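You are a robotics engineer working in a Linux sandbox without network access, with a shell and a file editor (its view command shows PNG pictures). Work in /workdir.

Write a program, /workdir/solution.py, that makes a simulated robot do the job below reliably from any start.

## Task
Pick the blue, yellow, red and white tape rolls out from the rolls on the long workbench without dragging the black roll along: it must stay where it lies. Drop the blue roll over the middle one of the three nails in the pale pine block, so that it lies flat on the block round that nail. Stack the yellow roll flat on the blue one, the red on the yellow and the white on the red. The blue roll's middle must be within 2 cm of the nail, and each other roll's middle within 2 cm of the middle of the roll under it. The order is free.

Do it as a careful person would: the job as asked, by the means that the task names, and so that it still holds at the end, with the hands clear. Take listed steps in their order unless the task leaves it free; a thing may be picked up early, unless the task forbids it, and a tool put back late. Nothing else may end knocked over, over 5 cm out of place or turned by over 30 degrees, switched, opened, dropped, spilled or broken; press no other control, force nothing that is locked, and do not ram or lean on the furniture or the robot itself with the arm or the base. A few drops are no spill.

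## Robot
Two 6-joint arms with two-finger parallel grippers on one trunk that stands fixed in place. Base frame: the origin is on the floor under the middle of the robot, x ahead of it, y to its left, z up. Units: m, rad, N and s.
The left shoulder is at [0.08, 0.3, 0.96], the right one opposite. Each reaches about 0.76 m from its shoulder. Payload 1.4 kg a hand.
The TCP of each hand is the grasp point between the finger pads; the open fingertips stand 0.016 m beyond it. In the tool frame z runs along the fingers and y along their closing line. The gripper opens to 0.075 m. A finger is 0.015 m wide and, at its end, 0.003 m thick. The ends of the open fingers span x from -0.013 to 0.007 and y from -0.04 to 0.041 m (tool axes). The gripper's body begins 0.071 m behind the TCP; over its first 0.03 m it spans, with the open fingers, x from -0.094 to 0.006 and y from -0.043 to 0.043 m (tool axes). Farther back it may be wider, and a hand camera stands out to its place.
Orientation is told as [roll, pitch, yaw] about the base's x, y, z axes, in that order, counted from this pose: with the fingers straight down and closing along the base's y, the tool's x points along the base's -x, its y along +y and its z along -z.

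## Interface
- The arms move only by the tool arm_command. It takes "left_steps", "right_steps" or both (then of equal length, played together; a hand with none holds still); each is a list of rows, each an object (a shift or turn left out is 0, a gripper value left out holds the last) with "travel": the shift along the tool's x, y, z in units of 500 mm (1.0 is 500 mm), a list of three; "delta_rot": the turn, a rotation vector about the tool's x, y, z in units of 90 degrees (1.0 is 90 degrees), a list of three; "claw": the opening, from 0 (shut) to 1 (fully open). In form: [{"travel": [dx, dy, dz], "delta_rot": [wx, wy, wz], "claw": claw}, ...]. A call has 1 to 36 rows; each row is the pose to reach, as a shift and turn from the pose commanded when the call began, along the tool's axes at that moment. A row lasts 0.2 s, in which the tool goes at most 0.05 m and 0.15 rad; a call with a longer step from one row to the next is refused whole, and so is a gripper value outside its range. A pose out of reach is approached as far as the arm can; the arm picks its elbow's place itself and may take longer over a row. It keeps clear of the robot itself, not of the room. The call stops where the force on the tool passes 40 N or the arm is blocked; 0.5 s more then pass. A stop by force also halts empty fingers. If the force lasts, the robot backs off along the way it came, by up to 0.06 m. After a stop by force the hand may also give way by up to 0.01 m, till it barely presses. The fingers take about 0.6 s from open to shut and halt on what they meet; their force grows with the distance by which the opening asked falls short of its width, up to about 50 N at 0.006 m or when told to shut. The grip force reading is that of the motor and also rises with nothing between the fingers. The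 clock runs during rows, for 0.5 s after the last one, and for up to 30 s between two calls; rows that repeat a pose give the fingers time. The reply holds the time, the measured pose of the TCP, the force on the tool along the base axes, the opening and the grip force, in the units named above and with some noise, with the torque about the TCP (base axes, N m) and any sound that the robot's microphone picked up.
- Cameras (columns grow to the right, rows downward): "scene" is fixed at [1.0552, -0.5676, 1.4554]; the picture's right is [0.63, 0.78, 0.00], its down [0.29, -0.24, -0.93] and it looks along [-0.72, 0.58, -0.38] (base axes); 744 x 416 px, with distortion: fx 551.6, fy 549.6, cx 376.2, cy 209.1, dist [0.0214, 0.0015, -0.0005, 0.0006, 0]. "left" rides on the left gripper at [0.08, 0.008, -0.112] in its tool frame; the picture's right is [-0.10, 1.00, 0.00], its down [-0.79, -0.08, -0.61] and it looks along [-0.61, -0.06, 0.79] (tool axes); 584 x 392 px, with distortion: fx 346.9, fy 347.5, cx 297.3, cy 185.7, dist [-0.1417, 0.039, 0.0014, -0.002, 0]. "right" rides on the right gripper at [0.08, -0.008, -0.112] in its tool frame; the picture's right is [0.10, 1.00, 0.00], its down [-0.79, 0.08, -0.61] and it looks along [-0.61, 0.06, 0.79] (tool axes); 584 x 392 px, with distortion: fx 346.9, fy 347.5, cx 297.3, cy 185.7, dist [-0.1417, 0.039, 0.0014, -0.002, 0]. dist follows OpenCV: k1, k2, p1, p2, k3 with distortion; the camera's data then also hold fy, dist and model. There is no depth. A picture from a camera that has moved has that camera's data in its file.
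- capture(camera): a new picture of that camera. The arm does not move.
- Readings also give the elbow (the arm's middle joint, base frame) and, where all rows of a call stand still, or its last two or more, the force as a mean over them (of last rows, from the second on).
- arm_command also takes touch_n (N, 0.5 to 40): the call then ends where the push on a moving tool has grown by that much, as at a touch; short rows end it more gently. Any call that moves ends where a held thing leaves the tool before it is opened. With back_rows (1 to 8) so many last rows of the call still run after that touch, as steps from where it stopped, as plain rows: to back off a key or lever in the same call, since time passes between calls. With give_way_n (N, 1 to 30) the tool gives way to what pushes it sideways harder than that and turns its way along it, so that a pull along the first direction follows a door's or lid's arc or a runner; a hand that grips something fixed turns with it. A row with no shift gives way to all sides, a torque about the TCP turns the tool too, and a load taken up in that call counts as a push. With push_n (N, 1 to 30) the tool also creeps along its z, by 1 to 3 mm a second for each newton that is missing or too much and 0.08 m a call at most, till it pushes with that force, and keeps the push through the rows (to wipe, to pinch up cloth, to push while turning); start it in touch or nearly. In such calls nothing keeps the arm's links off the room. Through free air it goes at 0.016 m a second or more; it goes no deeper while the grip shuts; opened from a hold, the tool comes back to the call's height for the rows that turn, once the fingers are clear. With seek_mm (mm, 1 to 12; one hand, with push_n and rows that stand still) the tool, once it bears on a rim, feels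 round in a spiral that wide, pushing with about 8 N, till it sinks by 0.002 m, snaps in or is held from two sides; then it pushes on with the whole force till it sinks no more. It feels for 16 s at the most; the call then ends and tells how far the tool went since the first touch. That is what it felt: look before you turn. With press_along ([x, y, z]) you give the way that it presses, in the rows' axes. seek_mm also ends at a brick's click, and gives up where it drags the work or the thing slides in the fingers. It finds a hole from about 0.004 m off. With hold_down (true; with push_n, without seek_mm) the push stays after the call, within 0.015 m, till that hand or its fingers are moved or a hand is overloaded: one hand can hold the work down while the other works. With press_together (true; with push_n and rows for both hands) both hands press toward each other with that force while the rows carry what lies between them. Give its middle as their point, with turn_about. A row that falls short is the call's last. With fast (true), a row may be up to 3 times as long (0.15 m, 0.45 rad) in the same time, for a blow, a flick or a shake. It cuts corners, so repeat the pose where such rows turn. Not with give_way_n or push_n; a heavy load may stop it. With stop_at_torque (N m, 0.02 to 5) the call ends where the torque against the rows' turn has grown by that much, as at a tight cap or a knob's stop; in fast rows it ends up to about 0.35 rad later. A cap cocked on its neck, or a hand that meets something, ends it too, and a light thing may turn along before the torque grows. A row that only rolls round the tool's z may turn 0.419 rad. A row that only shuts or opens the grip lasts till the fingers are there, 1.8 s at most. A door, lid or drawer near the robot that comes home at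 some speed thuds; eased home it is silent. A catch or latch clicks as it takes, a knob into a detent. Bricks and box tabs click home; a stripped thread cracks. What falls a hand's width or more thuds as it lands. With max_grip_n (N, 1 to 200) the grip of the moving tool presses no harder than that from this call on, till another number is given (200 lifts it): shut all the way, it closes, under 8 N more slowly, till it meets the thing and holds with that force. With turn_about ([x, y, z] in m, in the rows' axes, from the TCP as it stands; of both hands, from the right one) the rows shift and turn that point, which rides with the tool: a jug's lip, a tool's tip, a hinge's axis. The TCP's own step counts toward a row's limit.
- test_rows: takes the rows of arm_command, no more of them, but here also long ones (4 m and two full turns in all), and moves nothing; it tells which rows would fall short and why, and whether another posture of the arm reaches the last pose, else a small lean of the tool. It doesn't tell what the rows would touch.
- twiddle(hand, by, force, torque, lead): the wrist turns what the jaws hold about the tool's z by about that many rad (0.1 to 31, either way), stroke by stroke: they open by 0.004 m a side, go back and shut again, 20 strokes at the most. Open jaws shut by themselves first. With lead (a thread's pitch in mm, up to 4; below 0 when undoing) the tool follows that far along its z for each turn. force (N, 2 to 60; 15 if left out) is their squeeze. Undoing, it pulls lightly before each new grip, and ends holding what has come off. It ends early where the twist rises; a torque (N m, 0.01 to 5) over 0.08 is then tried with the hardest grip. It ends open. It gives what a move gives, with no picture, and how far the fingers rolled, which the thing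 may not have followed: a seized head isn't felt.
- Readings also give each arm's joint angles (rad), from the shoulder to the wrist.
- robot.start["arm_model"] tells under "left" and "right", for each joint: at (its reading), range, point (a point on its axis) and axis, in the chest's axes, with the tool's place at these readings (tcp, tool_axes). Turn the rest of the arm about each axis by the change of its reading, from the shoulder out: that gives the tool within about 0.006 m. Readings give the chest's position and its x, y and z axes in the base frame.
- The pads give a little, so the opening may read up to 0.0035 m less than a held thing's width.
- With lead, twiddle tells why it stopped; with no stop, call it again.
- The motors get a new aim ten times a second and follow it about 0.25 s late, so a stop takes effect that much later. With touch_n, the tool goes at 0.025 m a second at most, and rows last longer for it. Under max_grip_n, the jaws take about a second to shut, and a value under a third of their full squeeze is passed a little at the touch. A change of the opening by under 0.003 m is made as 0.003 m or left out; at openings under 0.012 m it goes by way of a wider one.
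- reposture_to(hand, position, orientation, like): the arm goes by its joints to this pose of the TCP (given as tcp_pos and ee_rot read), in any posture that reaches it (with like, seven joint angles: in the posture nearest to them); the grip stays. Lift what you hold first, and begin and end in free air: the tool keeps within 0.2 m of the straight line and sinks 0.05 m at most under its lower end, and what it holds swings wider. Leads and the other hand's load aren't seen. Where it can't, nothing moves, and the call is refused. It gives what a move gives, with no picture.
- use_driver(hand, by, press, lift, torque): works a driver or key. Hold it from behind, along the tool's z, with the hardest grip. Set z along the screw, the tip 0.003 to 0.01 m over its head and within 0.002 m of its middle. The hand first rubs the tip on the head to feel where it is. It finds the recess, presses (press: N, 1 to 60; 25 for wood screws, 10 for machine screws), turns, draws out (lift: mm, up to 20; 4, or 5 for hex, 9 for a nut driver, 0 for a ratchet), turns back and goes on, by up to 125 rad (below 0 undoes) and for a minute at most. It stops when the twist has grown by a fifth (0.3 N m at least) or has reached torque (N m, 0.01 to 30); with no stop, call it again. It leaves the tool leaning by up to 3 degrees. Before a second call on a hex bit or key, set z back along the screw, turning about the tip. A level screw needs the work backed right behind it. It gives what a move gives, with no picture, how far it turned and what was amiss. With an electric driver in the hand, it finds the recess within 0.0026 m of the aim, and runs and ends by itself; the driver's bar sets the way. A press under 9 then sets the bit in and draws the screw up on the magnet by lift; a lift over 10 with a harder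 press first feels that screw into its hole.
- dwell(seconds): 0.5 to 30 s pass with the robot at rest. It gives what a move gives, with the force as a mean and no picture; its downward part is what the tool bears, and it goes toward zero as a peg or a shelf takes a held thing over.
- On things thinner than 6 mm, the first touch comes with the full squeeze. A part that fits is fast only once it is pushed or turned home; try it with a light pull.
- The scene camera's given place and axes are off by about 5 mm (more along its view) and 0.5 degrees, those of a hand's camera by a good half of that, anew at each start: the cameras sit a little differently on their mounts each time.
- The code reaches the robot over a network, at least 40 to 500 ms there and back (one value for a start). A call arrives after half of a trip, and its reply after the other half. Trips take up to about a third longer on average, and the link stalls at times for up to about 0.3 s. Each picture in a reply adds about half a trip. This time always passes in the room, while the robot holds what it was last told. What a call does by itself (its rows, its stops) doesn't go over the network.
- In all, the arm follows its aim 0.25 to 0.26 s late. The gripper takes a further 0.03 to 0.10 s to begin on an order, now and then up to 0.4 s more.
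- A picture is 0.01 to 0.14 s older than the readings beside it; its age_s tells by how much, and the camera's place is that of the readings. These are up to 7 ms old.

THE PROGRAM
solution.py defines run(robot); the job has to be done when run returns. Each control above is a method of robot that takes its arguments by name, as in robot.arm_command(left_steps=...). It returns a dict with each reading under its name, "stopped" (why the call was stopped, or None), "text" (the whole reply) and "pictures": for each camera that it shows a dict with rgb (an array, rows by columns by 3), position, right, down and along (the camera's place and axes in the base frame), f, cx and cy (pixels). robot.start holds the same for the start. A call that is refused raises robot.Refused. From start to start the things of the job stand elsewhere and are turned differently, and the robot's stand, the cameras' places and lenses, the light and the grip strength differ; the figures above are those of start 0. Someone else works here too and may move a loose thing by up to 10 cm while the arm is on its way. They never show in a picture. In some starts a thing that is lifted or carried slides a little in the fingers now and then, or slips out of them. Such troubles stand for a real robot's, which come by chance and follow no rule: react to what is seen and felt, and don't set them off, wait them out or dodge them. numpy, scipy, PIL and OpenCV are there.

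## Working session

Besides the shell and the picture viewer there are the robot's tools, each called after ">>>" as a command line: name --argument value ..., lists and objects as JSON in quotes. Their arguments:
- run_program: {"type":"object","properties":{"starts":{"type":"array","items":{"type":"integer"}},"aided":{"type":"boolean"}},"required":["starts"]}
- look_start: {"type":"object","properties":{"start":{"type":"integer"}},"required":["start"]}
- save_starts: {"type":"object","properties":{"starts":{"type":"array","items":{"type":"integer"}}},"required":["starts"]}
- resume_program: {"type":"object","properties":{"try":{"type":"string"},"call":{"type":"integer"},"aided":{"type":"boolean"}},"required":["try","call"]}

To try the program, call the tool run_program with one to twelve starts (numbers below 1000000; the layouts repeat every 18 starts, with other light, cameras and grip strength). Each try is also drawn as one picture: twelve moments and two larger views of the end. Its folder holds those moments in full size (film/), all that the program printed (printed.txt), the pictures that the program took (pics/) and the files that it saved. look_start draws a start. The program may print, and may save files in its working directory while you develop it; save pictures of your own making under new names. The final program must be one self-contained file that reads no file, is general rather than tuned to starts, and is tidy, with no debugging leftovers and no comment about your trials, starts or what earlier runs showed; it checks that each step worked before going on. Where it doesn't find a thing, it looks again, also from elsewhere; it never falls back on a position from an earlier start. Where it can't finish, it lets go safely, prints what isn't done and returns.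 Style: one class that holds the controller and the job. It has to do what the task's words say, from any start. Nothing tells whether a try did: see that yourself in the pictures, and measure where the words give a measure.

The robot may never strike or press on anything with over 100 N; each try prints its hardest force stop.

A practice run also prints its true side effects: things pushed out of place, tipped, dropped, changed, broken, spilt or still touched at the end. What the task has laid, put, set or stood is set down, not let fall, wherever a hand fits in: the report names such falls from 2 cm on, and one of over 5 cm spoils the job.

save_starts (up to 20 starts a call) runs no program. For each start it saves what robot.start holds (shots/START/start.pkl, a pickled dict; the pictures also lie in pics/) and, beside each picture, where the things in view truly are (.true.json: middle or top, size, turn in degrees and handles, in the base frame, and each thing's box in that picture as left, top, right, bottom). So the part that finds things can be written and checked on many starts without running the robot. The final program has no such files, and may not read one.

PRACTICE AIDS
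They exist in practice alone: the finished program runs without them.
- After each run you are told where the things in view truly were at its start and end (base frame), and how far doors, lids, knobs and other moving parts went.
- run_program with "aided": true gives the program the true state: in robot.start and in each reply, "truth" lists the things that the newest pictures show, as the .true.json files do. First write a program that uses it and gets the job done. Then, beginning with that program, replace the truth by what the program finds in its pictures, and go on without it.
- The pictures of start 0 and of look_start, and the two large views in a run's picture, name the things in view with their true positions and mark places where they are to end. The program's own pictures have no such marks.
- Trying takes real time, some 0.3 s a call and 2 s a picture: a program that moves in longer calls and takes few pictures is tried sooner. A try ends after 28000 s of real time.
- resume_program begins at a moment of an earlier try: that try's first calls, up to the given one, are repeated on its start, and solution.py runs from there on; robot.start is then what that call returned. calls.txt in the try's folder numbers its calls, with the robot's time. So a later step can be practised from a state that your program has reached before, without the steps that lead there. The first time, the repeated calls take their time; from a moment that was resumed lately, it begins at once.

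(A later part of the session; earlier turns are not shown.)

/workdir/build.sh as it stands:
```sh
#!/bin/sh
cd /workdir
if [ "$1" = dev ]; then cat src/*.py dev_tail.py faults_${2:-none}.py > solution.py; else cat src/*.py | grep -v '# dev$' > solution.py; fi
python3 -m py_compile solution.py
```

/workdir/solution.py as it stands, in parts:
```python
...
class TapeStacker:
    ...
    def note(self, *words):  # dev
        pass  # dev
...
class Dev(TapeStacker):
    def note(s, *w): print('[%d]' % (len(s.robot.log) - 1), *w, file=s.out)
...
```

>>> run_program --starts '[523,502,526,534,547,558]' --aided true

```text
start 523: the program ran to its end; ended at 311 s after 237 calls; force stops 0; side effects: none; picture: runs/025_start523/film.png
truly, at the start (base frame, m): tape roll middle [0.56, 0.188, 0.977], turned -180.0 degrees; pine block middle [0.56, -0.012, 0.96], turned -177.0 degrees; tape roll middle [0.555, 0.18, 0.958], turned 180.0 degrees; tape roll middle [0.604, 0.165, 0.939], turned -180.0 degrees; tape roll middle [0.549, 0.155, 0.939], turned -180.0 degrees; tape roll middle [0.57, 0.23, 0.939], turned -180.0 degrees; third started nail middle [0.49, -0.016, 0.995], slid to 0.0 (shut 0.0, open 0.023); second started nail middle [0.56, -0.012, 0.995], slid to 0.0 (shut 0.0, open 0.023); hex key middle [0.683, -0.336, 0.706], turned -92.0 degrees; hex key middle [0.683, -0.215, 0.706], turned -89.0 degrees; hex key drawer middle [0.699, -0.31, 0.72], slid to 0.0 (shut 0.0, open 0.296); flat file middle [0.737, 0.35, 0.943], turned -89.0 degrees
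truly, at the end (base frame, m): tape roll middle [0.56, -0.016, 0.999], turned 171.0 degrees; pine block middle [0.56, -0.012, 0.96], turned -177.0 degrees; tape roll middle [0.559, -0.018, 1.018], turned -146.0 degrees; tape roll middle [0.56, -0.02, 1.037], turned 177.0 degrees; tape roll middle [0.559, -0.02, 1.056], turned 116.0 degrees; tape roll middle [0.57, 0.23, 0.939], turned -180.0 degrees; third started nail middle [0.49, -0.016, 0.995], slid to 0.0 (shut 0.0, open 0.023); first started nail middle [0.63, -0.008, 0.995], slid to 0.0 (shut 0.0, open 0.023); flat file middle [0.737, 0.35, 0.943], turned -89.0 degrees; flat screwdriver middle [0.792, 0.355, 0.943], turned -91.0 degrees
truly, parts that move: third started nail slides from 0 (shut) to 23 (open) mm: 0 at the start, 0 to 0 on the way, 0 at the end; second started nail slides from 0 (shut) to 23 (open) mm: 0 at the start, 0 to 0 on the way, 0 at the end; hex key drawer slides from 0 (shut) to 296 (open) mm: 0 at the start, 0 to 0 on the way, 0 at the end; first started nail slides from 0 (shut) to 23 (open) mm: 0 at the start, 0 to 0 on the way, 0 at the end; second slotted screw turns from 0 (shut) to 720 (open) degrees: 0 at the start, 0 to 0 on the way, 0 at the end; first slotted screw turns from 0 (shut) to 720 (open) degrees: 0 at the start, 0 to 0 on the way, 0 at the end
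INJECT ('block', 'blue', 0.018, -0.035)
Setback: the block has been moved
INJECT ('block', 'yellow', -0.012, -0.063)
Setback: the blue roll isn't where it was
INJECT ('block', 'red', -0.017, -0.061)
Setback: the yellow roll isn't where it was
INJECT moved white [ 0.085 -0.085  0.   ]
Setback: the white roll isn't where it was
Done: the four rolls are stacked round the middle nail.
calls 238 cpu 43

start 502: the program ran to its end; ended at 235 s after 157 calls; force stops 0; side effects: none; picture: runs/025_start502/film.png
truly, at the start (base frame, m): tape roll middle [0.61, 0.038, 0.977], turned -180.0 degrees; pine block middle [0.612, -0.161, 0.96], turned -123.0 degrees; tape roll middle [0.605, 0.03, 0.958], turned 180.0 degrees; tape roll middle [0.654, 0.015, 0.939], turned -180.0 degrees; tape roll middle [0.599, 0.005, 0.939], turned -180.0 degrees; third started nail middle [0.573, -0.219, 0.995], slid to 0.0 (shut 0.0, open 0.023); second started nail middle [0.612, -0.161, 0.995], slid to 0.0 (shut 0.0, open 0.023); tape roll middle [0.62, 0.08, 0.939], turned -180.0 degrees; first started nail middle [0.651, -0.103, 0.995], slid to 0.0 (shut 0.0, open 0.023); hex key drawer middle [0.749, -0.46, 0.72], slid to 0.0 (shut 0.0, open 0.296); flat file middle [0.787, 0.2, 0.943], turned -89.0 degrees
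truly, at the end (base frame, m): tape roll middle [0.615, -0.161, 0.999], turned 164.0 degrees; pine block middle [0.612, -0.161, 0.96], turned -123.0 degrees; tape roll middle [0.614, -0.162, 1.018], turned 162.0 degrees; tape roll middle [0.614, -0.163, 1.037], turned 164.0 degrees; tape roll middle [0.614, -0.163, 1.056], turned 170.0 degrees; third started nail middle [0.573, -0.219, 0.995], slid to 0.0 (shut 0.0, open 0.023); first started nail middle [0.651, -0.103, 0.995], slid to 0.0 (shut 0.0, open 0.023); tape roll middle [0.62, 0.08, 0.939], turned 180.0 degrees
truly, parts that move: third started nail slides from 0 (shut) to 23 (open) mm: 0 at the start, 0 to 0 on the way, 0 at the end; second started nail slides from 0 (shut) to 23 (open) mm: 0 at the start, 0 to 0 on the way, 0 at the end; first started nail slides from 0 (shut) to 23 (open) mm: 0 at the start, 0 to 0 on the way, 0 at the end; hex key drawer slides from 0 (shut) to 296 (open) mm: 0 at the start, 0 to 0 on the way, 0 at the end; bench vice swivel body turns from -45 (shut) to 45 (open) degrees: 0 at the start, 0 to 0 on the way, 0 at the end; second slotted screw turns from 0 (shut) to 720 (open) degrees: 0 at the start, 0 to 0 on the way, 0 at the end; bench vice moving jaw slides from 0 (shut) to 72 (open) mm: -0 at the start, -0 to -0 on the way, -0 at the end; first slotted screw turns from 0 (shut) to 720 (open) degrees: 0 at the start, 0 to 0 on the way, 0 at the end
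INJECT moved red [-0.083 -0.084  0.   ]
Setback: the red roll isn't where it was
Done: the four rolls are stacked round the middle nail.
calls 158 cpu 25

start 526: the program ran to its end; ended at 424 s after 269 calls; force stops 0; side effects: none; picture: runs/025_start526/film.png
truly, at the start (base frame, m): tape roll middle [0.56, 0.138, 0.977], turned -180.0 degrees; pine block middle [0.558, -0.062, 0.96], turned 126.0 degrees; tape roll middle [0.555, 0.13, 0.958], turned 180.0 degrees; tape roll middle [0.604, 0.115, 0.939], turned -180.0 degrees; tape roll middle [0.549, 0.105, 0.939], turned -180.0 degrees; tape roll middle [0.57, 0.18, 0.939], turned -180.0 degrees; first started nail middle [0.599, -0.119, 0.995], slid to 0.0 (shut 0.0, open 0.023); second started nail middle [0.558, -0.062, 0.995], slid to 0.0 (shut 0.0, open 0.023); third started nail middle [0.517, -0.005, 0.995], slid to 0.0 (shut 0.0, open 0.023); hex key middle [0.683, -0.265, 0.706], turned -89.0 degrees; hex key middle [0.683, -0.386, 0.706], turned -92.0 degrees; hex key drawer middle [0.699, -0.36, 0.72], slid to 0.0 (shut 0.0, open 0.296); flat file middle [0.737, 0.3, 0.943], turned -89.0 degrees
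truly, at the end (base frame, m): tape roll middle [0.561, -0.068, 0.999], turned 173.0 degrees; pine block middle [0.558, -0.062, 0.96], turned 126.0 degrees; tape roll middle [0.561, -0.071, 1.018], turned 176.0 degrees; tape roll middle [0.564, -0.074, 1.037], turned 174.0 degrees; tape roll middle [0.564, -0.073, 1.056], turned -125.0 degrees; tape roll middle [0.57, 0.18, 0.939], turned 180.0 degrees; first started nail middle [0.599, -0.119, 0.995], slid to 0.0 (shut 0.0, open 0.023); third started nail middle [0.517, -0.005, 0.995], slid to 0.0 (shut 0.0, open 0.023); flat file middle [0.737, 0.3, 0.943], turned -89.0 degrees
truly, parts that move: first started nail slides from 0 (shut) to 23 (open) mm: 0 at the start, 0 to 0 on the way, 0 at the end; second started nail slides from 0 (shut) to 23 (open) mm: 0 at the start, 0 to 0 on the way, 0 at the end; third started nail slides from 0 (shut) to 23 (open) mm: 0 at the start, 0 to 0 on the way, 0 at the end; hex key drawer slides from 0 (shut) to 296 (open) mm: 0 at the start, 0 to 0 on the way, 0 at the end; second slotted screw turns from 0 (shut) to 720 (open) degrees: 0 at the start, 0 to 0 on the way, 0 at the end; first slotted screw turns from 0 (shut) to 720 (open) degrees: 0 at the start, 0 to 0 on the way, 0 at the end; drill bit drawer slides from 0 (shut) to 296 (open) mm: 0 at the start, 0 to 0 on the way, 0 at the end
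INJECT ('block', 'blue', -0.027, 0.008)
Setback: the block has been moved
INJECT moved yellow [ 0.081 -0.082 -0.019]
Setback: the yellow roll isn't where it was
INJECT ('block', 'red', -0.009, -0.063)
Setback: the yellow roll isn't where it was
INJECT ('block', 'white', 0.03, 0.055)
Setback: the red roll isn't where it was
Setback: the blue one has moved
Done: the four rolls are stacked round the middle nail.
calls 270 cpu 39

start 534: the program ran to its end; ended at 376 s after 250 calls; force stops 0; side effects: none; picture: runs/025_start534/film.png
truly, at the start (base frame, m): tape roll middle [0.56, 0.088, 0.977], turned -180.0 degrees; pine block middle [0.562, -0.111, 0.96], turned 119.0 degrees; tape roll middle [0.555, 0.08, 0.958], turned 180.0 degrees; tape roll middle [0.604, 0.065, 0.939], turned -180.0 degrees; tape roll middle [0.549, 0.055, 0.939], turned -180.0 degrees; tape roll middle [0.57, 0.13, 0.939], turned -180.0 degrees; first started nail middle [0.596, -0.172, 0.995], slid to 0.0 (shut 0.0, open 0.023); second started nail middle [0.562, -0.111, 0.995], slid to 0.0 (shut 0.0, open 0.023); third started nail middle [0.528, -0.05, 0.995], slid to 0.0 (shut 0.0, open 0.023); bench vice spindle handle middle [0.332, 0.695, 0.966], turned to -0.0 degrees (shut 0.0, open 4320.0); hex key middle [0.683, -0.315, 0.706], turned -89.0 degrees; hex key middle [0.683, -0.436, 0.706], turned -92.0 degrees; hex key drawer middle [0.699, -0.41, 0.72], slid to 0.0 (shut 0.0, open 0.296); flat file middle [0.737, 0.25, 0.943], turned -89.0 degrees
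truly, at the end (base frame, m): tape roll middle [0.568, -0.123, 0.999], turned 170.0 degrees; pine block middle [0.566, -0.124, 0.96], turned 119.0 degrees; tape roll middle [0.572, -0.126, 1.018], turned -163.0 degrees; tape roll middle [0.577, -0.125, 1.037], turned 169.0 degrees; tape roll middle [0.578, -0.123, 1.056], turned -92.0 degrees; first started nail middle [0.6, -0.185, 0.995], slid to 0.0 (shut 0.0, open 0.023); third started nail middle [0.533, -0.062, 0.995], slid to 0.0 (shut 0.0, open 0.023); tape roll middle [0.57, 0.13, 0.939], turned -180.0 degrees; flat file middle [0.737, 0.25, 0.943], turned -89.0 degrees; bench vice moving jaw middle [0.47, 0.695, 1.025], slid to -0.0 (shut 0.0, open 0.072); bench vice spindle handle middle [0.332, 0.695, 0.966], turned to -0.0 degrees (shut 0.0, open 4320.0)
truly, parts that move: first started nail slides from 0 (shut) to 23 (open) mm: 0 at the start, 0 to 0 on the way, 0 at the end; second started nail slides from 0 (shut) to 23 (open) mm: 0 at the start, 0 to 0 on the way, 0 at the end; third started nail slides from 0 (shut) to 23 (open) mm: 0 at the start, 0 to 0 on the way, 0 at the end; bench vice spindle handle turns from 0 (shut) to 4320 (open) degrees: -0 at the start, -0 to -0 on the way, -0 at the end; hex key drawer slides from 0 (shut) to 296 (open) mm: 0 at the start, 0 to 0 on the way, 0 at the end; bench vice moving jaw slides from 0 (shut) to 72 (open) mm: -0 at the start, -0 to -0 on the way, -0 at the end; bench vice swivel body turns from -45 (shut) to 45 (open) degrees: 0 at the start, 0 to 0 on the way, 0 at the end; second slotted screw turns from 0 (shut) to 720 (open) degrees: 0 at the start, 0 to 0 on the way, 0 at the end
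INJECT ('block', 'blue', 0.018, -0.089)
Setback: the block has been moved
INJECT moved red [-0.    -0.079  0.   ]
INJECT ('block', 'white', -0.023, -0.065)
Setback: the red roll isn't where it was
Done: the four rolls are stacked round the middle nail.
calls 251 cpu 34

start 547: the program ran to its end; ended at 229 s after 166 calls; force stops 0; side effects: none; picture: runs/025_start547/film.png
truly, at the start (base frame, m): tape roll middle [0.56, 0.088, 0.977], turned -180.0 degrees; pine block middle [0.565, -0.11, 0.96], turned 131.0 degrees; tape roll middle [0.555, 0.08, 0.958], turned 180.0 degrees; tape roll middle [0.604, 0.065, 0.939], turned -180.0 degrees; tape roll middle [0.549, 0.055, 0.939], turned -180.0 degrees; tape roll middle [0.57, 0.13, 0.939], turned -180.0 degrees; second started nail middle [0.565, -0.11, 0.995], slid to 0.0 (shut 0.0, open 0.023); third started nail middle [0.519, -0.057, 0.995], slid to 0.0 (shut 0.0, open 0.023); first started nail middle [0.611, -0.163, 0.995], slid to 0.0 (shut 0.0, open 0.023); bench vice spindle handle middle [0.332, 0.695, 0.966], turned to -0.0 degrees (shut 0.0, open 4320.0); hex key middle [0.683, -0.315, 0.706], turned -89.0 degrees; hex key drawer middle [0.699, -0.41, 0.72], slid to 0.0 (shut 0.0, open 0.296); bench vice moving jaw middle [0.47, 0.695, 1.025], slid to -0.0 (shut 0.0, open 0.072)
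truly, at the end (base frame, m): tape roll middle [0.564, -0.111, 0.999], turned 163.0 degrees; pine block middle [0.565, -0.11, 0.96], turned 131.0 degrees; tape roll middle [0.564, -0.112, 1.018], turned 166.0 degrees; tape roll middle [0.565, -0.113, 1.037], turned 170.0 degrees; tape roll middle [0.565, -0.113, 1.056], turned -128.0 degrees; first started nail middle [0.611, -0.163, 0.995], slid to 0.0 (shut 0.0, open 0.023); third started nail middle [0.519, -0.057, 0.995], slid to 0.0 (shut 0.0, open 0.023); tape roll middle [0.57, 0.13, 0.939], turned 180.0 degrees; bench vice moving jaw middle [0.47, 0.695, 1.025], slid to -0.0 (shut 0.0, open 0.072); bench vice spindle handle middle [0.332, 0.695, 0.966], turned to -0.0 degrees (shut 0.0, open 4320.0); flat file middle [0.737, 0.25, 0.943], turned -89.0 degrees
truly, parts that move: second started nail slides from 0 (shut) to 23 (open) mm: 0 at the start, 0 to 0 on the way, 0 at the end; third started nail slides from 0 (shut) to 23 (open) mm: 0 at the start, 0 to 0 on the way, 0 at the end; first started nail slides from 0 (shut) to 23 (open) mm: 0 at the start, 0 to 0 on the way, 0 at the end; bench vice spindle handle turns from 0 (shut) to 4320 (open) degrees: -0 at the start, -0 to -0 on the way, -0 at the end; hex key drawer slides from 0 (shut) to 296 (open) mm: 0 at the start, 0 to 0 on the way, 0 at the end; bench vice moving jaw slides from 0 (shut) to 72 (open) mm: -0 at the start, -0 to -0 on the way, -0 at the end; bench vice swivel body turns from -45 (shut) to 45 (open) degrees: 0 at the start, 0 to 0 on the way, 0 at the end; second slotted screw turns from 0 (shut) to 720 (open) degrees: 0 at the start, 0 to 0 on the way, 0 at the end
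INJECT moved white [ 0.042 -0.021  0.   ]
Setback: the white one has moved
Done: the four rolls are stacked round the middle nail.
calls 167 cpu 24

start 558: the program ran to its end; ended at 357 s after 242 calls; force stops 0; side effects: none; picture: runs/025_start558/film.png
truly, at the start (base frame, m): tape roll middle [0.56, 0.088, 0.977], turned -180.0 degrees; pine block middle [0.565, -0.11, 0.96], turned -45.0 degrees; tape roll middle [0.555, 0.08, 0.958], turned 180.0 degrees; tape roll middle [0.604, 0.065, 0.939], turned -180.0 degrees; tape roll middle [0.549, 0.055, 0.939], turned -180.0 degrees; tape roll middle [0.57, 0.13, 0.939], turned -180.0 degrees; first started nail middle [0.516, -0.06, 0.995], slid to 0.0 (shut 0.0, open 0.023); second started nail middle [0.565, -0.11, 0.995], slid to 0.0 (shut 0.0, open 0.023); third started nail middle [0.614, -0.16, 0.995], slid to 0.0 (shut 0.0, open 0.023); bench vice spindle handle middle [0.332, 0.695, 0.966], turned to -0.0 degrees (shut 0.0, open 4320.0); hex key middle [0.683, -0.315, 0.706], turned -89.0 degrees; hex key middle [0.683, -0.436, 0.706], turned -92.0 degrees; hex key drawer middle [0.699, -0.41, 0.72], slid to 0.0 (shut 0.0, open 0.296); bench vice moving jaw middle [0.47, 0.695, 1.025], slid to -0.0 (shut 0.0, open 0.072)
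truly, at the end (base frame, m): tape roll middle [0.566, -0.11, 0.999], turned 170.0 degrees; pine block middle [0.565, -0.11, 0.96], turned -46.0 degrees; tape roll middle [0.568, -0.109, 1.018], turned 166.0 degrees; tape roll middle [0.57, -0.111, 1.037], turned 170.0 degrees; tape roll middle [0.572, -0.112, 1.056], turned -131.0 degrees; third started nail middle [0.614, -0.16, 0.995], slid to 0.0 (shut 0.0, open 0.023); first started nail middle [0.516, -0.06, 0.995], slid to 0.0 (shut 0.0, open 0.023); tape roll middle [0.57, 0.13, 0.939], turned 180.0 degrees; bench vice moving jaw middle [0.47, 0.695, 1.025], slid to -0.0 (shut 0.0, open 0.072); flat file middle [0.737, 0.25, 0.943], turned -89.0 degrees; bench vice spindle handle middle [0.332, 0.695, 0.966], turned to -0.0 degrees (shut 0.0, open 4320.0); bench vice swivel body middle [0.566, 0.695, 1.017], turned to 0.0 degrees (shut -45.0, open 45.0)
truly, parts that move: first started nail slides from 0 (shut) to 23 (open) mm: 0 at the start, 0 to 0 on the way, 0 at the end; second started nail slides from 0 (shut) to 23 (open) mm: 0 at the start, 0 to 0 on the way, 0 at the end; third started nail slides from 0 (shut) to 23 (open) mm: 0 at the start, 0 to 0 on the way, 0 at the end; bench vice spindle handle turns from 0 (shut) to 4320 (open) degrees: -0 at the start, -0 to -0 on the way, -0 at the end; hex key drawer slides from 0 (shut) to 296 (open) mm: 0 at the start, 0 to 0 on the way, 0 at the end; bench vice moving jaw slides from 0 (shut) to 72 (open) mm: -0 at the start, -0 to -0 on the way, -0 at the end; bench vice swivel body turns from -45 (shut) to 45 (open) degrees: 0 at the start, 0 to 0 on the way, 0 at the end; second slotted screw turns from 0 (shut) to 720 (open) degrees: 0 at the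 start, 0 to 0 on the way, 0 at the end
INJECT ('block', 'blue', 0.007, -0.093)
Setback: the block has been moved
INJECT ('block', 'yellow', -0.012, -0.036)
Setback: the blue roll isn't where it was
Setback: the block has been moved
INJECT ('block', 'red', -0.018, -0.078)
Setback: the yellow roll isn't where it was
Done: the four rolls are stacked round the middle nail.
calls 243 cpu 34
```

```bash
cd /workdir; mkdir -p old/src_025 && cp src/*.py old/src_025/; ./build.sh; grep -c "dev\b\|INJECT\|note(\|sighted" solution.py; wc -l solution.py; awk 'length>120' solution.py | wc -l; tail -22 solution.py; md5sum solution.py
```

```text
0
1508 solution.py
0
                if step():
                    return
            except (Setback, self.robot.Refused) as setback:
                print("Setback:", setback)
                trouble = True
        raise Impasse("there were too many setbacks")

    def work(self):
        try:
            self.persist(self.unfold, 3)
            self.persist(self.survey, 3)
            self.persist(self.step, 45)
            print("Done: the four rolls are stacked round the middle nail.")
        except Impasse as impasse:
            undone = [name for name in ORDER if "block" not in self.known or not self.in_place(name)]
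            print(f"Not done, as {impasse}.  Rolls not in their place: {', '.join(undone) or 'none known'}.")
            with suppress(Impasse):
                self.persist(self.wind_up, 4)


def run(robot):
    TapeStacker(robot).work()
ca83ed49365a22c843f95f26b9b2c07f  solution.py
```

>>> run_program --starts '[126018,164035,198488,237801,270310,311999,349584,378025,416114,453951,491428,529625]'

```text
start 126018: the program ran to its end; ended at 230 s after 171 calls; force stops 0; side effects: none; picture: runs/026_start126018/film.png
truly, at the start (base frame, m): tape roll middle [0.56, 0.088, 0.977], turned -180.0 degrees; pine block middle [0.565, -0.11, 0.96], turned -45.0 degrees; tape roll middle [0.555, 0.08, 0.958], turned 180.0 degrees; tape roll middle [0.604, 0.065, 0.939], turned -180.0 degrees; tape roll middle [0.549, 0.055, 0.939], turned -180.0 degrees; tape roll middle [0.57, 0.13, 0.939], turned -180.0 degrees; first started nail middle [0.516, -0.06, 0.995], slid to 0.0 (shut 0.0, open 0.023); second started nail middle [0.565, -0.11, 0.995], slid to 0.0 (shut 0.0, open 0.023); third started nail middle [0.614, -0.16, 0.995], slid to 0.0 (shut 0.0, open 0.023); bench vice spindle handle middle [0.332, 0.695, 0.966], turned to -0.0 degrees (shut 0.0, open 4320.0); hex key middle [0.683, -0.315, 0.706], turned -89.0 degrees; hex key middle [0.683, -0.436, 0.706], turned -92.0 degrees; hex key drawer middle [0.699, -0.41, 0.72], slid to 0.0 (shut 0.0, open 0.296)
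truly, at the end (base frame, m): tape roll middle [0.565, -0.111, 0.999], turned 169.0 degrees; pine block middle [0.565, -0.11, 0.96], turned -46.0 degrees; tape roll middle [0.565, -0.111, 1.018], turned 168.0 degrees; tape roll middle [0.565, -0.111, 1.037], turned 171.0 degrees; tape roll middle [0.565, -0.111, 1.056], turned -123.0 degrees; first started nail middle [0.516, -0.06, 0.995], slid to 0.0 (shut 0.0, open 0.023); third started nail middle [0.614, -0.16, 0.995], slid to 0.0 (shut 0.0, open 0.023); tape roll middle [0.57, 0.13, 0.939], turned 180.0 degrees; flat file middle [0.737, 0.25, 0.943], turned -89.0 degrees; bench vice moving jaw middle [0.47, 0.695, 1.025], slid to -0.0 (shut 0.0, open 0.072); bench vice spindle handle middle [0.332, 0.695, 0.966], turned to -0.0 degrees (shut 0.0, open 4320.0)
truly, parts that move: first started nail slides from 0 (shut) to 23 (open) mm: 0 at the start, 0 to 0 on the way, 0 at the end; second started nail slides from 0 (shut) to 23 (open) mm: 0 at the start, 0 to 0 on the way, 0 at the end; third started nail slides from 0 (shut) to 23 (open) mm: 0 at the start, 0 to 0 on the way, 0 at the end; bench vice spindle handle turns from 0 (shut) to 4320 (open) degrees: -0 at the start, -0 to -0 on the way, -0 at the end; hex key drawer slides from 0 (shut) to 296 (open) mm: 0 at the start, 0 to 0 on the way, 0 at the end; bench vice moving jaw slides from 0 (shut) to 72 (open) mm: -0 at the start, -0 to -0 on the way, -0 at the end; second slotted screw turns from 0 (shut) to 720 (open) degrees: 0 at the start, 0 to 0 on the way, 0 at the end; first slotted screw turns from 0 (shut) to 720 (open) degrees: 0 at the start, 0 to 0 on the way, 0 at the end
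Done: the four rolls are stacked round the middle nail.

start 164035: the program ran to its end; ended at 191 s after 132 calls; force stops 0; side effects: none; picture: runs/026_start164035/film.png
truly, at the start (base frame, m): tape roll middle [0.56, 0.188, 0.977], turned -180.0 degrees; pine block middle [0.56, -0.012, 0.96], turned -177.0 degrees; tape roll middle [0.555, 0.18, 0.958], turned 180.0 degrees; tape roll middle [0.604, 0.165, 0.939], turned -180.0 degrees; tape roll middle [0.549, 0.155, 0.939], turned -180.0 degrees; tape roll middle [0.57, 0.23, 0.939], turned -180.0 degrees; third started nail middle [0.49, -0.016, 0.995], slid to 0.0 (shut 0.0, open 0.023); second started nail middle [0.56, -0.012, 0.995], slid to 0.0 (shut 0.0, open 0.023); hex key middle [0.683, -0.336, 0.706], turned -92.0 degrees; hex key middle [0.683, -0.215, 0.706], turned -89.0 degrees; hex key drawer middle [0.699, -0.31, 0.72], slid to 0.0 (shut 0.0, open 0.296); flat file middle [0.737, 0.35, 0.943], turned -89.0 degrees; first started nail middle [0.63, -0.008, 0.995], slid to 0.0 (shut 0.0, open 0.023)
truly, at the end (base frame, m): tape roll middle [0.564, -0.014, 0.999], turned 162.0 degrees; pine block middle [0.56, -0.012, 0.96], turned -177.0 degrees; tape roll middle [0.565, -0.016, 1.018], turned -153.0 degrees; tape roll middle [0.569, -0.018, 1.037], turned 174.0 degrees; tape roll middle [0.569, -0.02, 1.056], turned 120.0 degrees; tape roll middle [0.57, 0.23, 0.939], turned 180.0 degrees; third started nail middle [0.49, -0.016, 0.995], slid to 0.0 (shut 0.0, open 0.023); first started nail middle [0.63, -0.009, 0.995], slid to 0.0 (shut 0.0, open 0.023); flat file middle [0.737, 0.35, 0.943], turned -89.0 degrees
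truly, parts that move: third started nail slides from 0 (shut) to 23 (open) mm: 0 at the start, 0 to 0 on the way, 0 at the end; second started nail slides from 0 (shut) to 23 (open) mm: 0 at the start, 0 to 0 on the way, 0 at the end; hex key drawer slides from 0 (shut) to 296 (open) mm: 0 at the start, 0 to 0 on the way, 0 at the end; first started nail slides from 0 (shut) to 23 (open) mm: 0 at the start, 0 to 0 on the way, 0 at the end; first slotted screw turns from 0 (shut) to 720 (open) degrees: 0 at the start, 0 to 0 on the way, 0 at the end; second slotted screw turns from 0 (shut) to 720 (open) degrees: 0 at the start, 0 to 0 on the way, 0 at the end
Done: the four rolls are stacked round the middle nail.

start 198488: the program ran to its end; ended at 219 s after 149 calls; force stops 0; side effects: none; picture: runs/026_start198488/film.png
truly, at the start (base frame, m): tape roll middle [0.61, 0.088, 0.977], turned -180.0 degrees; pine block middle [0.604, -0.116, 0.96], turned -148.0 degrees; tape roll middle [0.605, 0.08, 0.958], turned 180.0 degrees; tape roll middle [0.654, 0.065, 0.939], turned -180.0 degrees; tape roll middle [0.599, 0.055, 0.939], turned -180.0 degrees; third started nail middle [0.545, -0.153, 0.995], slid to 0.0 (shut 0.0, open 0.023); tape roll middle [0.62, 0.13, 0.939], turned -180.0 degrees; second started nail middle [0.604, -0.116, 0.995], slid to 0.0 (shut 0.0, open 0.023); first started nail middle [0.663, -0.079, 0.995], slid to 0.0 (shut 0.0, open 0.023); hex key drawer middle [0.749, -0.41, 0.72], slid to 0.0 (shut 0.0, open 0.296); flat file middle [0.787, 0.25, 0.943], turned -89.0 degrees; drill bit drawer middle [0.749, -0.41, 0.627], slid to 0.0 (shut 0.0, open 0.296)
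truly, at the end (base frame, m): tape roll middle [0.609, -0.116, 0.999], turned 166.0 degrees; pine block middle [0.604, -0.116, 0.96], turned -148.0 degrees; tape roll middle [0.609, -0.116, 1.018], turned 169.0 degrees; tape roll middle [0.609, -0.116, 1.037], turned 166.0 degrees; tape roll middle [0.609, -0.117, 1.056], turned 168.0 degrees; third started nail middle [0.545, -0.153, 0.995], slid to 0.0 (shut 0.0, open 0.023); tape roll middle [0.62, 0.13, 0.939], turned 180.0 degrees; first started nail middle [0.663, -0.079, 0.995], slid to 0.0 (shut 0.0, open 0.023)
truly, parts that move: third started nail slides from 0 (shut) to 23 (open) mm: 0 at the start, 0 to 0 on the way, 0 at the end; second started nail slides from 0 (shut) to 23 (open) mm: 0 at the start, 0 to 0 on the way, 0 at the end; first started nail slides from 0 (shut) to 23 (open) mm: 0 at the start, 0 to 0 on the way, 0 at the end; hex key drawer slides from 0 (shut) to 296 (open) mm: 0 at the start, 0 to 0 on the way, 0 at the end; drill bit drawer slides from 0 (shut) to 296 (open) mm: 0 at the start, 0 to 0 on the way, 0 at the end; bench vice moving jaw slides from 0 (shut) to 72 (open) mm: -0 at the start, -0 to -0 on the way, -0 at the end; second slotted screw turns from 0 (shut) to 720 (open) degrees: 0 at the start, 0 to 0 on the way, 0 at the end
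Setback: the black one has moved
Done: the four rolls are stacked round the middle nail.

start 237801: the program ran to its end; ended at 165 s after 126 calls; force stops 0; side effects: none; picture: runs/026_start237801/film.png
truly, at the start (base frame, m): tape roll middle [0.56, 0.238, 0.977], turned -180.0 degrees; pine block middle [0.552, 0.032, 0.96], turned 9.0 degrees; tape roll middle [0.555, 0.23, 0.958], turned 180.0 degrees; tape roll middle [0.604, 0.215, 0.939], turned -180.0 degrees; tape roll middle [0.549, 0.205, 0.939], turned -180.0 degrees; tape roll middle [0.57, 0.28, 0.939], turned -180.0 degrees; first started nail middle [0.483, 0.022, 0.995], slid to 0.0 (shut 0.0, open 0.023); second started nail middle [0.552, 0.032, 0.995], slid to 0.0 (shut 0.0, open 0.023); hex key middle [0.683, -0.286, 0.706], turned -92.0 degrees; third started nail middle [0.621, 0.042, 0.995], slid to 0.0 (shut 0.0, open 0.023); hex key middle [0.683, -0.165, 0.706], turned -89.0 degrees; hex key drawer middle [0.699, -0.26, 0.72], slid to 0.0 (shut 0.0, open 0.296); flat file middle [0.737, 0.4, 0.943], turned -89.0 degrees
truly, at the end (base frame, m): tape roll middle [0.555, 0.028, 0.999], turned 165.0 degrees; pine block middle [0.552, 0.032, 0.96], turned 9.0 degrees; tape roll middle [0.554, 0.026, 1.018], turned 120.0 degrees; tape roll middle [0.555, 0.025, 1.037], turned -176.0 degrees; tape roll middle [0.555, 0.025, 1.056], turned 176.0 degrees; tape roll middle [0.57, 0.28, 0.939], turned 180.0 degrees; first started nail middle [0.483, 0.022, 0.995], slid to 0.0 (shut 0.0, open 0.023); third started nail middle [0.621, 0.042, 0.995], slid to 0.0 (shut 0.0, open 0.023); flat file middle [0.737, 0.4, 0.943], turned -89.0 degrees; flat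 screwdriver middle [0.792, 0.405, 0.943], turned -91.0 degrees
truly, parts that move: first started nail slides from 0 (shut) to 23 (open) mm: 0 at the start, 0 to 0 on the way, 0 at the end; second started nail slides from 0 (shut) to 23 (open) mm: 0 at the start, 0 to 0 on the way, 0 at the end; third started nail slides from 0 (shut) to 23 (open) mm: 0 at the start, 0 to 0 on the way, 0 at the end; hex key drawer slides from 0 (shut) to 296 (open) mm: 0 at the start, 0 to 0 on the way, 0 at the end; first slotted screw turns from 0 (shut) to 720 (open) degrees: 0 at the start, 0 to 0 on the way, 0 at the end; second slotted screw turns from 0 (shut) to 720 (open) degrees: 0 at the start, 0 to 0 on the way, 0 at the end
Done: the four rolls are stacked round the middle nail.

start 270310: the program ran to its end; ended at 204 s after 157 calls; force stops 0; side effects: none; picture: runs/026_start270310/film.png
truly, at the start (base frame, m): tape roll middle [0.56, 0.138, 0.977], turned -180.0 degrees; pine block middle [0.558, -0.062, 0.96], turned 126.0 degrees; tape roll middle [0.555, 0.13, 0.958], turned 180.0 degrees; tape roll middle [0.604, 0.115, 0.939], turned -180.0 degrees; tape roll middle [0.549, 0.105, 0.939], turned -180.0 degrees; tape roll middle [0.57, 0.18, 0.939], turned -180.0 degrees; first started nail middle [0.599, -0.119, 0.995], slid to 0.0 (shut 0.0, open 0.023); second started nail middle [0.558, -0.062, 0.995], slid to 0.0 (shut 0.0, open 0.023); third started nail middle [0.517, -0.005, 0.995], slid to 0.0 (shut 0.0, open 0.023); hex key middle [0.683, -0.265, 0.706], turned -89.0 degrees; hex key middle [0.683, -0.386, 0.706], turned -92.0 degrees; hex key drawer middle [0.699, -0.36, 0.72], slid to 0.0 (shut 0.0, open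 0.296); flat file middle [0.737, 0.3, 0.943], turned -89.0 degrees
truly, at the end (base frame, m): tape roll middle [0.563, -0.069, 0.999], turned 162.0 degrees; pine block middle [0.558, -0.062, 0.96], turned 126.0 degrees; tape roll middle [0.564, -0.07, 1.018], turned 173.0 degrees; tape roll middle [0.566, -0.075, 1.037], turned 174.0 degrees; tape roll middle [0.564, -0.074, 1.056], turned -122.0 degrees; tape roll middle [0.57, 0.18, 0.939], turned 180.0 degrees; first started nail middle [0.599, -0.119, 0.995], slid to 0.0 (shut 0.0, open 0.023); third started nail middle [0.517, -0.005, 0.995], slid to 0.0 (shut 0.0, open 0.023); flat file middle [0.737, 0.3, 0.943], turned -89.0 degrees; flat screwdriver middle [0.792, 0.305, 0.943], turned -91.0 degrees
truly, parts that move: first started nail slides from 0 (shut) to 23 (open) mm: 0 at the start, 0 to 0 on the way, 0 at the end; second started nail slides from 0 (shut) to 23 (open) mm: 0 at the start, 0 to 0 on the way, 0 at the end; third started nail slides from 0 (shut) to 23 (open) mm: 0 at the start, 0 to 0 on the way, 0 at the end; hex key drawer slides from 0 (shut) to 296 (open) mm: 0 at the start, 0 to 0 on the way, 0 at the end; second slotted screw turns from 0 (shut) to 720 (open) degrees: 0 at the start, 0 to 0 on the way, 0 at the end; first slotted screw turns from 0 (shut) to 720 (open) degrees: 0 at the start, 0 to 0 on the way, 0 at the end
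Done: the four rolls are stacked round the middle nail.

start 311999: the program ran to its end; ended at 247 s after 171 calls; force stops 0; side effects: none; picture: runs/026_start311999/film.png
truly, at the start (base frame, m): tape roll middle [0.61, 0.088, 0.977], turned -180.0 degrees; pine block middle [0.617, -0.111, 0.96], turned -83.0 degrees; tape roll middle [0.605, 0.08, 0.958], turned 180.0 degrees; tape roll middle [0.654, 0.065, 0.939], turned -180.0 degrees; tape roll middle [0.599, 0.055, 0.939], turned -180.0 degrees; third started nail middle [0.625, -0.18, 0.995], slid to 0.0 (shut 0.0, open 0.023); tape roll middle [0.62, 0.13, 0.939], turned -180.0 degrees; second started nail middle [0.617, -0.111, 0.995], slid to 0.0 (shut 0.0, open 0.023); first started nail middle [0.609, -0.042, 0.995], slid to 0.0 (shut 0.0, open 0.023); hex key drawer middle [0.749, -0.41, 0.72], slid to 0.0 (shut 0.0, open 0.296); flat file middle [0.787, 0.25, 0.943], turned -89.0 degrees
truly, at the end (base frame, m): tape roll middle [0.614, -0.114, 0.999], turned 166.0 degrees; pine block middle [0.617, -0.111, 0.96], turned -83.0 degrees; tape roll middle [0.614, -0.113, 1.018], turned 167.0 degrees; tape roll middle [0.616, -0.116, 1.037], turned 174.0 degrees; tape roll middle [0.614, -0.117, 1.056], turned -130.0 degrees; tape roll middle [0.62, 0.13, 0.939], turned 180.0 degrees; first started nail middle [0.609, -0.042, 0.995], slid to 0.0 (shut 0.0, open 0.023)
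truly, parts that move: third started nail slides from 0 (shut) to 23 (open) mm: 0 at the start, 0 to 0 on the way, 0 at the end; second started nail slides from 0 (shut) to 23 (open) mm: 0 at the start, 0 to 0 on the way, 0 at the end; first started nail slides from 0 (shut) to 23 (open) mm: 0 at the start, 0 to 0 on the way, 0 at the end; hex key drawer slides from 0 (shut) to 296 (open) mm: 0 at the start, 0 to 0 on the way, 0 at the end; bench vice moving jaw slides from 0 (shut) to 72 (open) mm: -0 at the start, -0 to -0 on the way, -0 at the end; second slotted screw turns from 0 (shut) to 720 (open) degrees: 0 at the start, 0 to 0 on the way, 0 at the end
Done: the four rolls are stacked round the middle nail.

start 349584: the program ran to its end; ended at 172 s after 132 calls; force stops 0; side effects: none; picture: runs/026_start349584/film.png
truly, at the start (base frame, m): tape roll middle [0.56, 0.138, 0.977], turned -180.0 degrees; pine block middle [0.561, -0.061, 0.96], turned -9.0 degrees; tape roll middle [0.555, 0.13, 0.958], turned 180.0 degrees; tape roll middle [0.604, 0.115, 0.939], turned -180.0 degrees; tape roll middle [0.549, 0.105, 0.939], turned -180.0 degrees; tape roll middle [0.57, 0.18, 0.939], turned -180.0 degrees; first started nail middle [0.492, -0.05, 0.995], slid to 0.0 (shut 0.0, open 0.023); second started nail middle [0.561, -0.061, 0.995], slid to 0.0 (shut 0.0, open 0.023); hex key middle [0.683, -0.265, 0.706], turned -89.0 degrees; third started nail middle [0.63, -0.072, 0.995], slid to 0.0 (shut 0.0, open 0.023); hex key middle [0.683, -0.386, 0.706], turned -92.0 degrees; hex key drawer middle [0.699, -0.36, 0.72], slid to 0.0 (shut 0.0, open 0.296); flat file middle [0.737, 0.3, 0.943], turned -89.0 degrees
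truly, at the end (base frame, m): tape roll middle [0.563, -0.063, 0.999], turned 172.0 degrees; pine block middle [0.561, -0.061, 0.96], turned -9.0 degrees; tape roll middle [0.562, -0.065, 1.018], turned 176.0 degrees; tape roll middle [0.564, -0.067, 1.037], turned 175.0 degrees; tape roll middle [0.564, -0.067, 1.056], turned 175.0 degrees; tape roll middle [0.57, 0.18, 0.939], turned 180.0 degrees; first started nail middle [0.492, -0.05, 0.995], slid to 0.0 (shut 0.0, open 0.023); third started nail middle [0.63, -0.072, 0.995], slid to 0.0 (shut 0.0, open 0.023); flat file middle [0.737, 0.3, 0.943], turned -89.0 degrees
truly, parts that move: first started nail slides from 0 (shut) to 23 (open) mm: 0 at the start, 0 to 0 on the way, 0 at the end; second started nail slides from 0 (shut) to 23 (open) mm: 0 at the start, 0 to 0 on the way, 0 at the end; third started nail slides from 0 (shut) to 23 (open) mm: 0 at the start, 0 to 0 on the way, 0 at the end; hex key drawer slides from 0 (shut) to 296 (open) mm: 0 at the start, 0 to 0 on the way, 0 at the end; second slotted screw turns from 0 (shut) to 720 (open) degrees: 0 at the start, 0 to 0 on the way, 0 at the end; first slotted screw turns from 0 (shut) to 720 (open) degrees: 0 at the start, 0 to 0 on the way, 0 at the end
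Done: the four rolls are stacked round the middle nail.

start 378025: the program ran to its end; ended at 226 s after 149 calls; force stops 0; side effects: none; picture: runs/026_start378025/film.png
truly, at the start (base frame, m): tape roll middle [0.56, 0.088, 0.977], turned -180.0 degrees; pine block middle [0.565, -0.11, 0.96], turned 131.0 degrees; tape roll middle [0.555, 0.08, 0.958], turned 180.0 degrees; tape roll middle [0.604, 0.065, 0.939], turned -180.0 degrees; tape roll middle [0.549, 0.055, 0.939], turned -180.0 degrees; tape roll middle [0.57, 0.13, 0.939], turned -180.0 degrees; second started nail middle [0.565, -0.11, 0.995], slid to 0.0 (shut 0.0, open 0.023); third started nail middle [0.519, -0.057, 0.995], slid to 0.0 (shut 0.0, open 0.023); first started nail middle [0.611, -0.163, 0.995], slid to 0.0 (shut 0.0, open 0.023); bench vice spindle handle middle [0.332, 0.695, 0.966], turned to -0.0 degrees (shut 0.0, open 4320.0); hex key middle [0.683, -0.315, 0.706], turned -89.0 degrees; hex key middle [0.683, -0.436, 0.706], turned -92.0 degrees; hex key drawer middle [0.699, -0.41, 0.72], slid to 0.0 (shut 0.0, open 0.296)
truly, at the end (base frame, m): tape roll middle [0.563, -0.113, 0.999], turned 169.0 degrees; pine block middle [0.565, -0.11, 0.96], turned 131.0 degrees; tape roll middle [0.56, -0.113, 1.018], turned 166.0 degrees; tape roll middle [0.561, -0.113, 1.037], turned 172.0 degrees; tape roll middle [0.561, -0.112, 1.056], turned -130.0 degrees; first started nail middle [0.611, -0.163, 0.995], slid to 0.0 (shut 0.0, open 0.023); third started nail middle [0.519, -0.057, 0.995], slid to 0.0 (shut 0.0, open 0.023); tape roll middle [0.57, 0.13, 0.939], turned 180.0 degrees; flat file middle [0.737, 0.25, 0.943], turned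 -89.0 degrees; bench vice moving jaw middle [0.47, 0.695, 1.025], slid to -0.0 (shut 0.0, open 0.072); bench vice spindle handle middle [0.332, 0.695, 0.966], turned to -0.0 degrees (shut 0.0, open 4320.0)
truly, parts that move: second started nail slides from 0 (shut) to 23 (open) mm: 0 at the start, 0 to 0 on the way, 0 at the end; third started nail slides from 0 (shut) to 23 (open) mm: 0 at the start, 0 to 0 on the way, 0 at the end; first started nail slides from 0 (shut) to 23 (open) mm: 0 at the start, 0 to 0 on the way, 0 at the end; bench vice spindle handle turns from 0 (shut) to 4320 (open) degrees: -0 at the start, -0 to -0 on the way, -0 at the end; hex key drawer slides from 0 (shut) to 296 (open) mm: 0 at the start, 0 to 0 on the way, 0 at the end; bench vice moving jaw slides from 0 (shut) to 72 (open) mm: -0 at the start, -0 to -0 on the way, -0 at the end; bench vice swivel body turns from -45 (shut) to 45 (open) degrees: 0 at the start, 0 to 0 on the way, 0 at the end; second slotted screw turns from 0 (shut) to 720 (open) degrees: 0 at the start, 0 to 0 on the way, 0 at the end
Done: the four rolls are stacked round the middle nail.

start 416114: the program ran to its end; ended at 190 s after 128 calls; force stops 0; side effects: none; picture: runs/026_start416114/film.png
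truly, at the start (base frame, m): tape roll middle [0.56, 0.188, 0.977], turned -180.0 degrees; pine block middle [0.561, -0.01, 0.96], turned 32.0 degrees; tape roll middle [0.555, 0.18, 0.958], turned 180.0 degrees; tape roll middle [0.604, 0.165, 0.939], turned -180.0 degrees; tape roll middle [0.549, 0.155, 0.939], turned -180.0 degrees; first started nail middle [0.502, -0.047, 0.995], slid to 0.0 (shut 0.0, open 0.023); second started nail middle [0.561, -0.01, 0.995], slid to 0.0 (shut 0.0, open 0.023); hex key middle [0.683, -0.215, 0.706], turned -89.0 degrees; hex key drawer middle [0.699, -0.31, 0.72], slid to 0.0 (shut 0.0, open 0.296); third started nail middle [0.62, 0.027, 0.995], slid to 0.0 (shut 0.0, open 0.023); flat file middle [0.737, 0.35, 0.943], turned -89.0 degrees
truly, at the end (base frame, m): tape roll middle [0.561, -0.012, 0.999], turned 162.0 degrees; pine block middle [0.561, -0.01, 0.96], turned 32.0 degrees; tape roll middle [0.566, -0.014, 1.018], turned -153.0 degrees; tape roll middle [0.569, -0.016, 1.037], turned 180.0 degrees; tape roll middle [0.568, -0.016, 1.056], turned 179.0 degrees; tape roll middle [0.57, 0.23, 0.939], turned 180.0 degrees; first started nail middle [0.502, -0.047, 0.995], slid to 0.0 (shut 0.0, open 0.023); third started nail middle [0.62, 0.027, 0.995], slid to 0.0 (shut 0.0, open 0.023); flat file middle [0.737, 0.35, 0.943], turned -89.0 degrees; flat screwdriver middle [0.792, 0.355, 0.943], turned -91.0 degrees
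truly, parts that move: first started nail slides from 0 (shut) to 23 (open) mm: 0 at the start, 0 to 0 on the way, 0 at the end; second started nail slides from 0 (shut) to 23 (open) mm: 0 at the start, 0 to 0 on the way, 0 at the end; hex key drawer slides from 0 (shut) to 296 (open) mm: 0 at the start, 0 to 0 on the way, 0 at the end; third started nail slides from 0 (shut) to 23 (open) mm: 0 at the start, 0 to 0 on the way, 0 at the end; first slotted screw turns from 0 (shut) to 720 (open) degrees: 0 at the start, 0 to 0 on the way, 0 at the end; second slotted screw turns from 0 (shut) to 720 (open) degrees: 0 at the start, 0 to 0 on the way, 0 at the end
Done: the four rolls are stacked round the middle nail.

start 453951: the program ran to its end; ended at 179 s after 139 calls; force stops 0; side effects: none; picture: runs/026_start453951/film.png
truly, at the start (base frame, m): tape roll middle [0.56, 0.088, 0.977], turned -180.0 degrees; pine block middle [0.553, -0.12, 0.96], turned -6.0 degrees; tape roll middle [0.555, 0.08, 0.958], turned 180.0 degrees; tape roll middle [0.604, 0.065, 0.939], turned -180.0 degrees; tape roll middle [0.549, 0.055, 0.939], turned -180.0 degrees; first started nail middle [0.483, -0.113, 0.995], slid to 0.0 (shut 0.0, open 0.023); tape roll middle [0.57, 0.13, 0.939], turned -180.0 degrees; second started nail middle [0.553, -0.12, 0.995], slid to 0.0 (shut 0.0, open 0.023); third started nail middle [0.623, -0.127, 0.995], slid to 0.0 (shut 0.0, open 0.023); bench vice spindle handle middle [0.332, 0.695, 0.966], turned to -0.0 degrees (shut 0.0, open 4320.0); hex key middle [0.683, -0.315, 0.706], turned -89.0 degrees; hex key drawer middle [0.699, -0.41, 0.72], slid to 0.0 (shut 0.0, open 0.296)
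truly, at the end (base frame, m): tape roll middle [0.556, -0.122, 0.999], turned 171.0 degrees; pine block middle [0.553, -0.12, 0.96], turned -5.0 degrees; tape roll middle [0.558, -0.123, 1.018], turned 169.0 degrees; tape roll middle [0.559, -0.125, 1.037], turned 170.0 degrees; tape roll middle [0.561, -0.125, 1.056], turned 167.0 degrees; first started nail middle [0.483, -0.114, 0.995], slid to 0.0 (shut 0.0, open 0.023); third started nail middle [0.623, -0.127, 0.995], slid to 0.0 (shut 0.0, open 0.023); tape roll middle [0.57, 0.13, 0.939], turned 180.0 degrees; bench vice moving jaw middle [0.47, 0.695, 1.025], slid to -0.0 (shut 0.0, open 0.072); bench vice spindle handle middle [0.332, 0.695, 0.966], turned to -0.0 degrees (shut 0.0, open 4320.0); flat file middle [0.737, 0.25, 0.943], turned -89.0 degrees; bench vice swivel body middle [0.566, 0.695, 1.017], turned to 0.0 degrees (shut -45.0, open 45.0)
truly, parts that move: first started nail slides from 0 (shut) to 23 (open) mm: 0 at the start, 0 to 0 on the way, 0 at the end; second started nail slides from 0 (shut) to 23 (open) mm: 0 at the start, 0 to 0 on the way, 0 at the end; third started nail slides from 0 (shut) to 23 (open) mm: 0 at the start, 0 to 0 on the way, 0 at the end; bench vice spindle handle turns from 0 (shut) to 4320 (open) degrees: -0 at the start, -0 to -0 on the way, -0 at the end; hex key drawer slides from 0 (shut) to 296 (open) mm: 0 at the start, 0 to 0 on the way, 0 at the end; bench vice moving jaw slides from 0 (shut) to 72 (open) mm: -0 at the start, -0 to -0 on the way, -0 at the end; bench vice swivel body turns from -45 (shut) to 45 (open) degrees: 0 at the start, 0 to 0 on the way, 0 at the end; second slotted screw turns from 0 (shut) to 720 (open) degrees: 0 at the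 start, 0 to 0 on the way, 0 at the end
Done: the four rolls are stacked round the middle nail.

start 491428: the program ran to its end; ended at 183 s after 110 calls; force stops 0; side effects: none; picture: runs/026_start491428/film.png
truly, at the start (base frame, m): tape roll middle [0.56, 0.238, 0.977], turned -180.0 degrees; pine block middle [0.558, 0.033, 0.96], turned -117.0 degrees; tape roll middle [0.555, 0.23, 0.958], turned 180.0 degrees; tape roll middle [0.604, 0.215, 0.939], turned -180.0 degrees; tape roll middle [0.549, 0.205, 0.939], turned -180.0 degrees; tape roll middle [0.57, 0.28, 0.939], turned -180.0 degrees; third started nail middle [0.526, -0.029, 0.995], slid to 0.0 (shut 0.0, open 0.023); first started nail middle [0.59, 0.095, 0.995], slid to 0.0 (shut 0.0, open 0.023); second started nail middle [0.558, 0.033, 0.995], slid to 0.0 (shut 0.0, open 0.023); hex key middle [0.683, -0.286, 0.706], turned -92.0 degrees; hex key middle [0.683, -0.165, 0.706], turned -89.0 degrees; hex key drawer middle [0.699, -0.26, 0.72], slid to 0.0 (shut 0.0, open 0.296); flat file middle [0.737, 0.4, 0.943], turned -89.0 degrees
truly, at the end (base frame, m): tape roll middle [0.561, 0.032, 0.999], turned 159.0 degrees; pine block middle [0.558, 0.033, 0.96], turned -117.0 degrees; tape roll middle [0.562, 0.03, 1.018], turned 126.0 degrees; tape roll middle [0.563, 0.026, 1.037], turned -178.0 degrees; tape roll middle [0.564, 0.024, 1.056], turned 122.0 degrees; tape roll middle [0.57, 0.28, 0.939], turned 180.0 degrees; first started nail middle [0.59, 0.095, 0.995], slid to 0.0 (shut 0.0, open 0.023); third started nail middle [0.526, -0.029, 0.995], slid to 0.0 (shut 0.0, open 0.023); flat file middle [0.737, 0.4, 0.943], turned -89.0 degrees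; flat screwdriver middle [0.792, 0.405, 0.943], turned -91.0 degrees
truly, parts that move: third started nail slides from 0 (shut) to 23 (open) mm: 0 at the start, 0 to 0 on the way, 0 at the end; first started nail slides from 0 (shut) to 23 (open) mm: 0 at the start, 0 to 0 on the way, 0 at the end; second started nail slides from 0 (shut) to 23 (open) mm: 0 at the start, 0 to 0 on the way, 0 at the end; hex key drawer slides from 0 (shut) to 296 (open) mm: 0 at the start, 0 to 0 on the way, 0 at the end; first slotted screw turns from 0 (shut) to 720 (open) degrees: 0 at the start, 0 to 0 on the way, 0 at the end; second slotted screw turns from 0 (shut) to 720 (open) degrees: 0 at the start, 0 to 0 on the way, 0 at the end
Done: the four rolls are stacked round the middle nail.

start 529625: the program ran to its end; ended at 293 s after 182 calls; force stops 0; side effects: none; picture: runs/026_start529625/film.png
truly, at the start (base frame, m): tape roll middle [0.56, 0.188, 0.977], turned -180.0 degrees; pine block middle [0.559, -0.011, 0.96], turned -75.0 degrees; tape roll middle [0.555, 0.18, 0.958], turned 180.0 degrees; tape roll middle [0.604, 0.165, 0.939], turned -180.0 degrees; tape roll middle [0.549, 0.155, 0.939], turned -180.0 degrees; tape roll middle [0.57, 0.23, 0.939], turned -180.0 degrees; first started nail middle [0.541, 0.057, 0.995], slid to 0.0 (shut 0.0, open 0.023); third started nail middle [0.577, -0.079, 0.995], slid to 0.0 (shut 0.0, open 0.023); second started nail middle [0.559, -0.011, 0.995], slid to 0.0 (shut 0.0, open 0.023); hex key middle [0.683, -0.215, 0.706], turned -89.0 degrees; hex key drawer middle [0.699, -0.31, 0.72], slid to 0.0 (shut 0.0, open 0.296); flat file middle [0.737, 0.35, 0.943], turned -89.0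 degrees
truly, at the end (base frame, m): tape roll middle [0.562, -0.014, 0.999], turned 173.0 degrees; pine block middle [0.559, -0.011, 0.96], turned -75.0 degrees; tape roll middle [0.563, -0.017, 1.018], turned -153.0 degrees; tape roll middle [0.567, -0.021, 1.037], turned 178.0 degrees; tape roll middle [0.569, -0.021, 1.056], turned -149.0 degrees; tape roll middle [0.57, 0.23, 0.939], turned -180.0 degrees; first started nail middle [0.541, 0.057, 0.995], slid to 0.0 (shut 0.0, open 0.023); third started nail middle [0.577, -0.079, 0.995], slid to 0.0 (shut 0.0, open 0.023); flat file middle [0.737, 0.35, 0.943], turned -89.0 degrees; flat screwdriver middle [0.792, 0.355, 0.943], turned -91.0 degrees
truly, parts that move: first started nail slides from 0 (shut) to 23 (open) mm: 0 at the start, 0 to 0 on the way, 0 at the end; third started nail slides from 0 (shut) to 23 (open) mm: 0 at the start, 0 to 0 on the way, 0 at the end; second started nail slides from 0 (shut) to 23 (open) mm: 0 at the start, 0 to 0 on the way, 0 at the end; hex key drawer slides from 0 (shut) to 296 (open) mm: 0 at the start, 0 to 0 on the way, 0 at the end; second slotted screw turns from 0 (shut) to 720 (open) degrees: 0 at the start, 0 to 0 on the way, 0 at the end; first slotted screw turns from 0 (shut) to 720 (open) degrees: 0 at the start, 0 to 0 on the way, 0 at the end
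Done: the four rolls are stacked round the middle nail.
```

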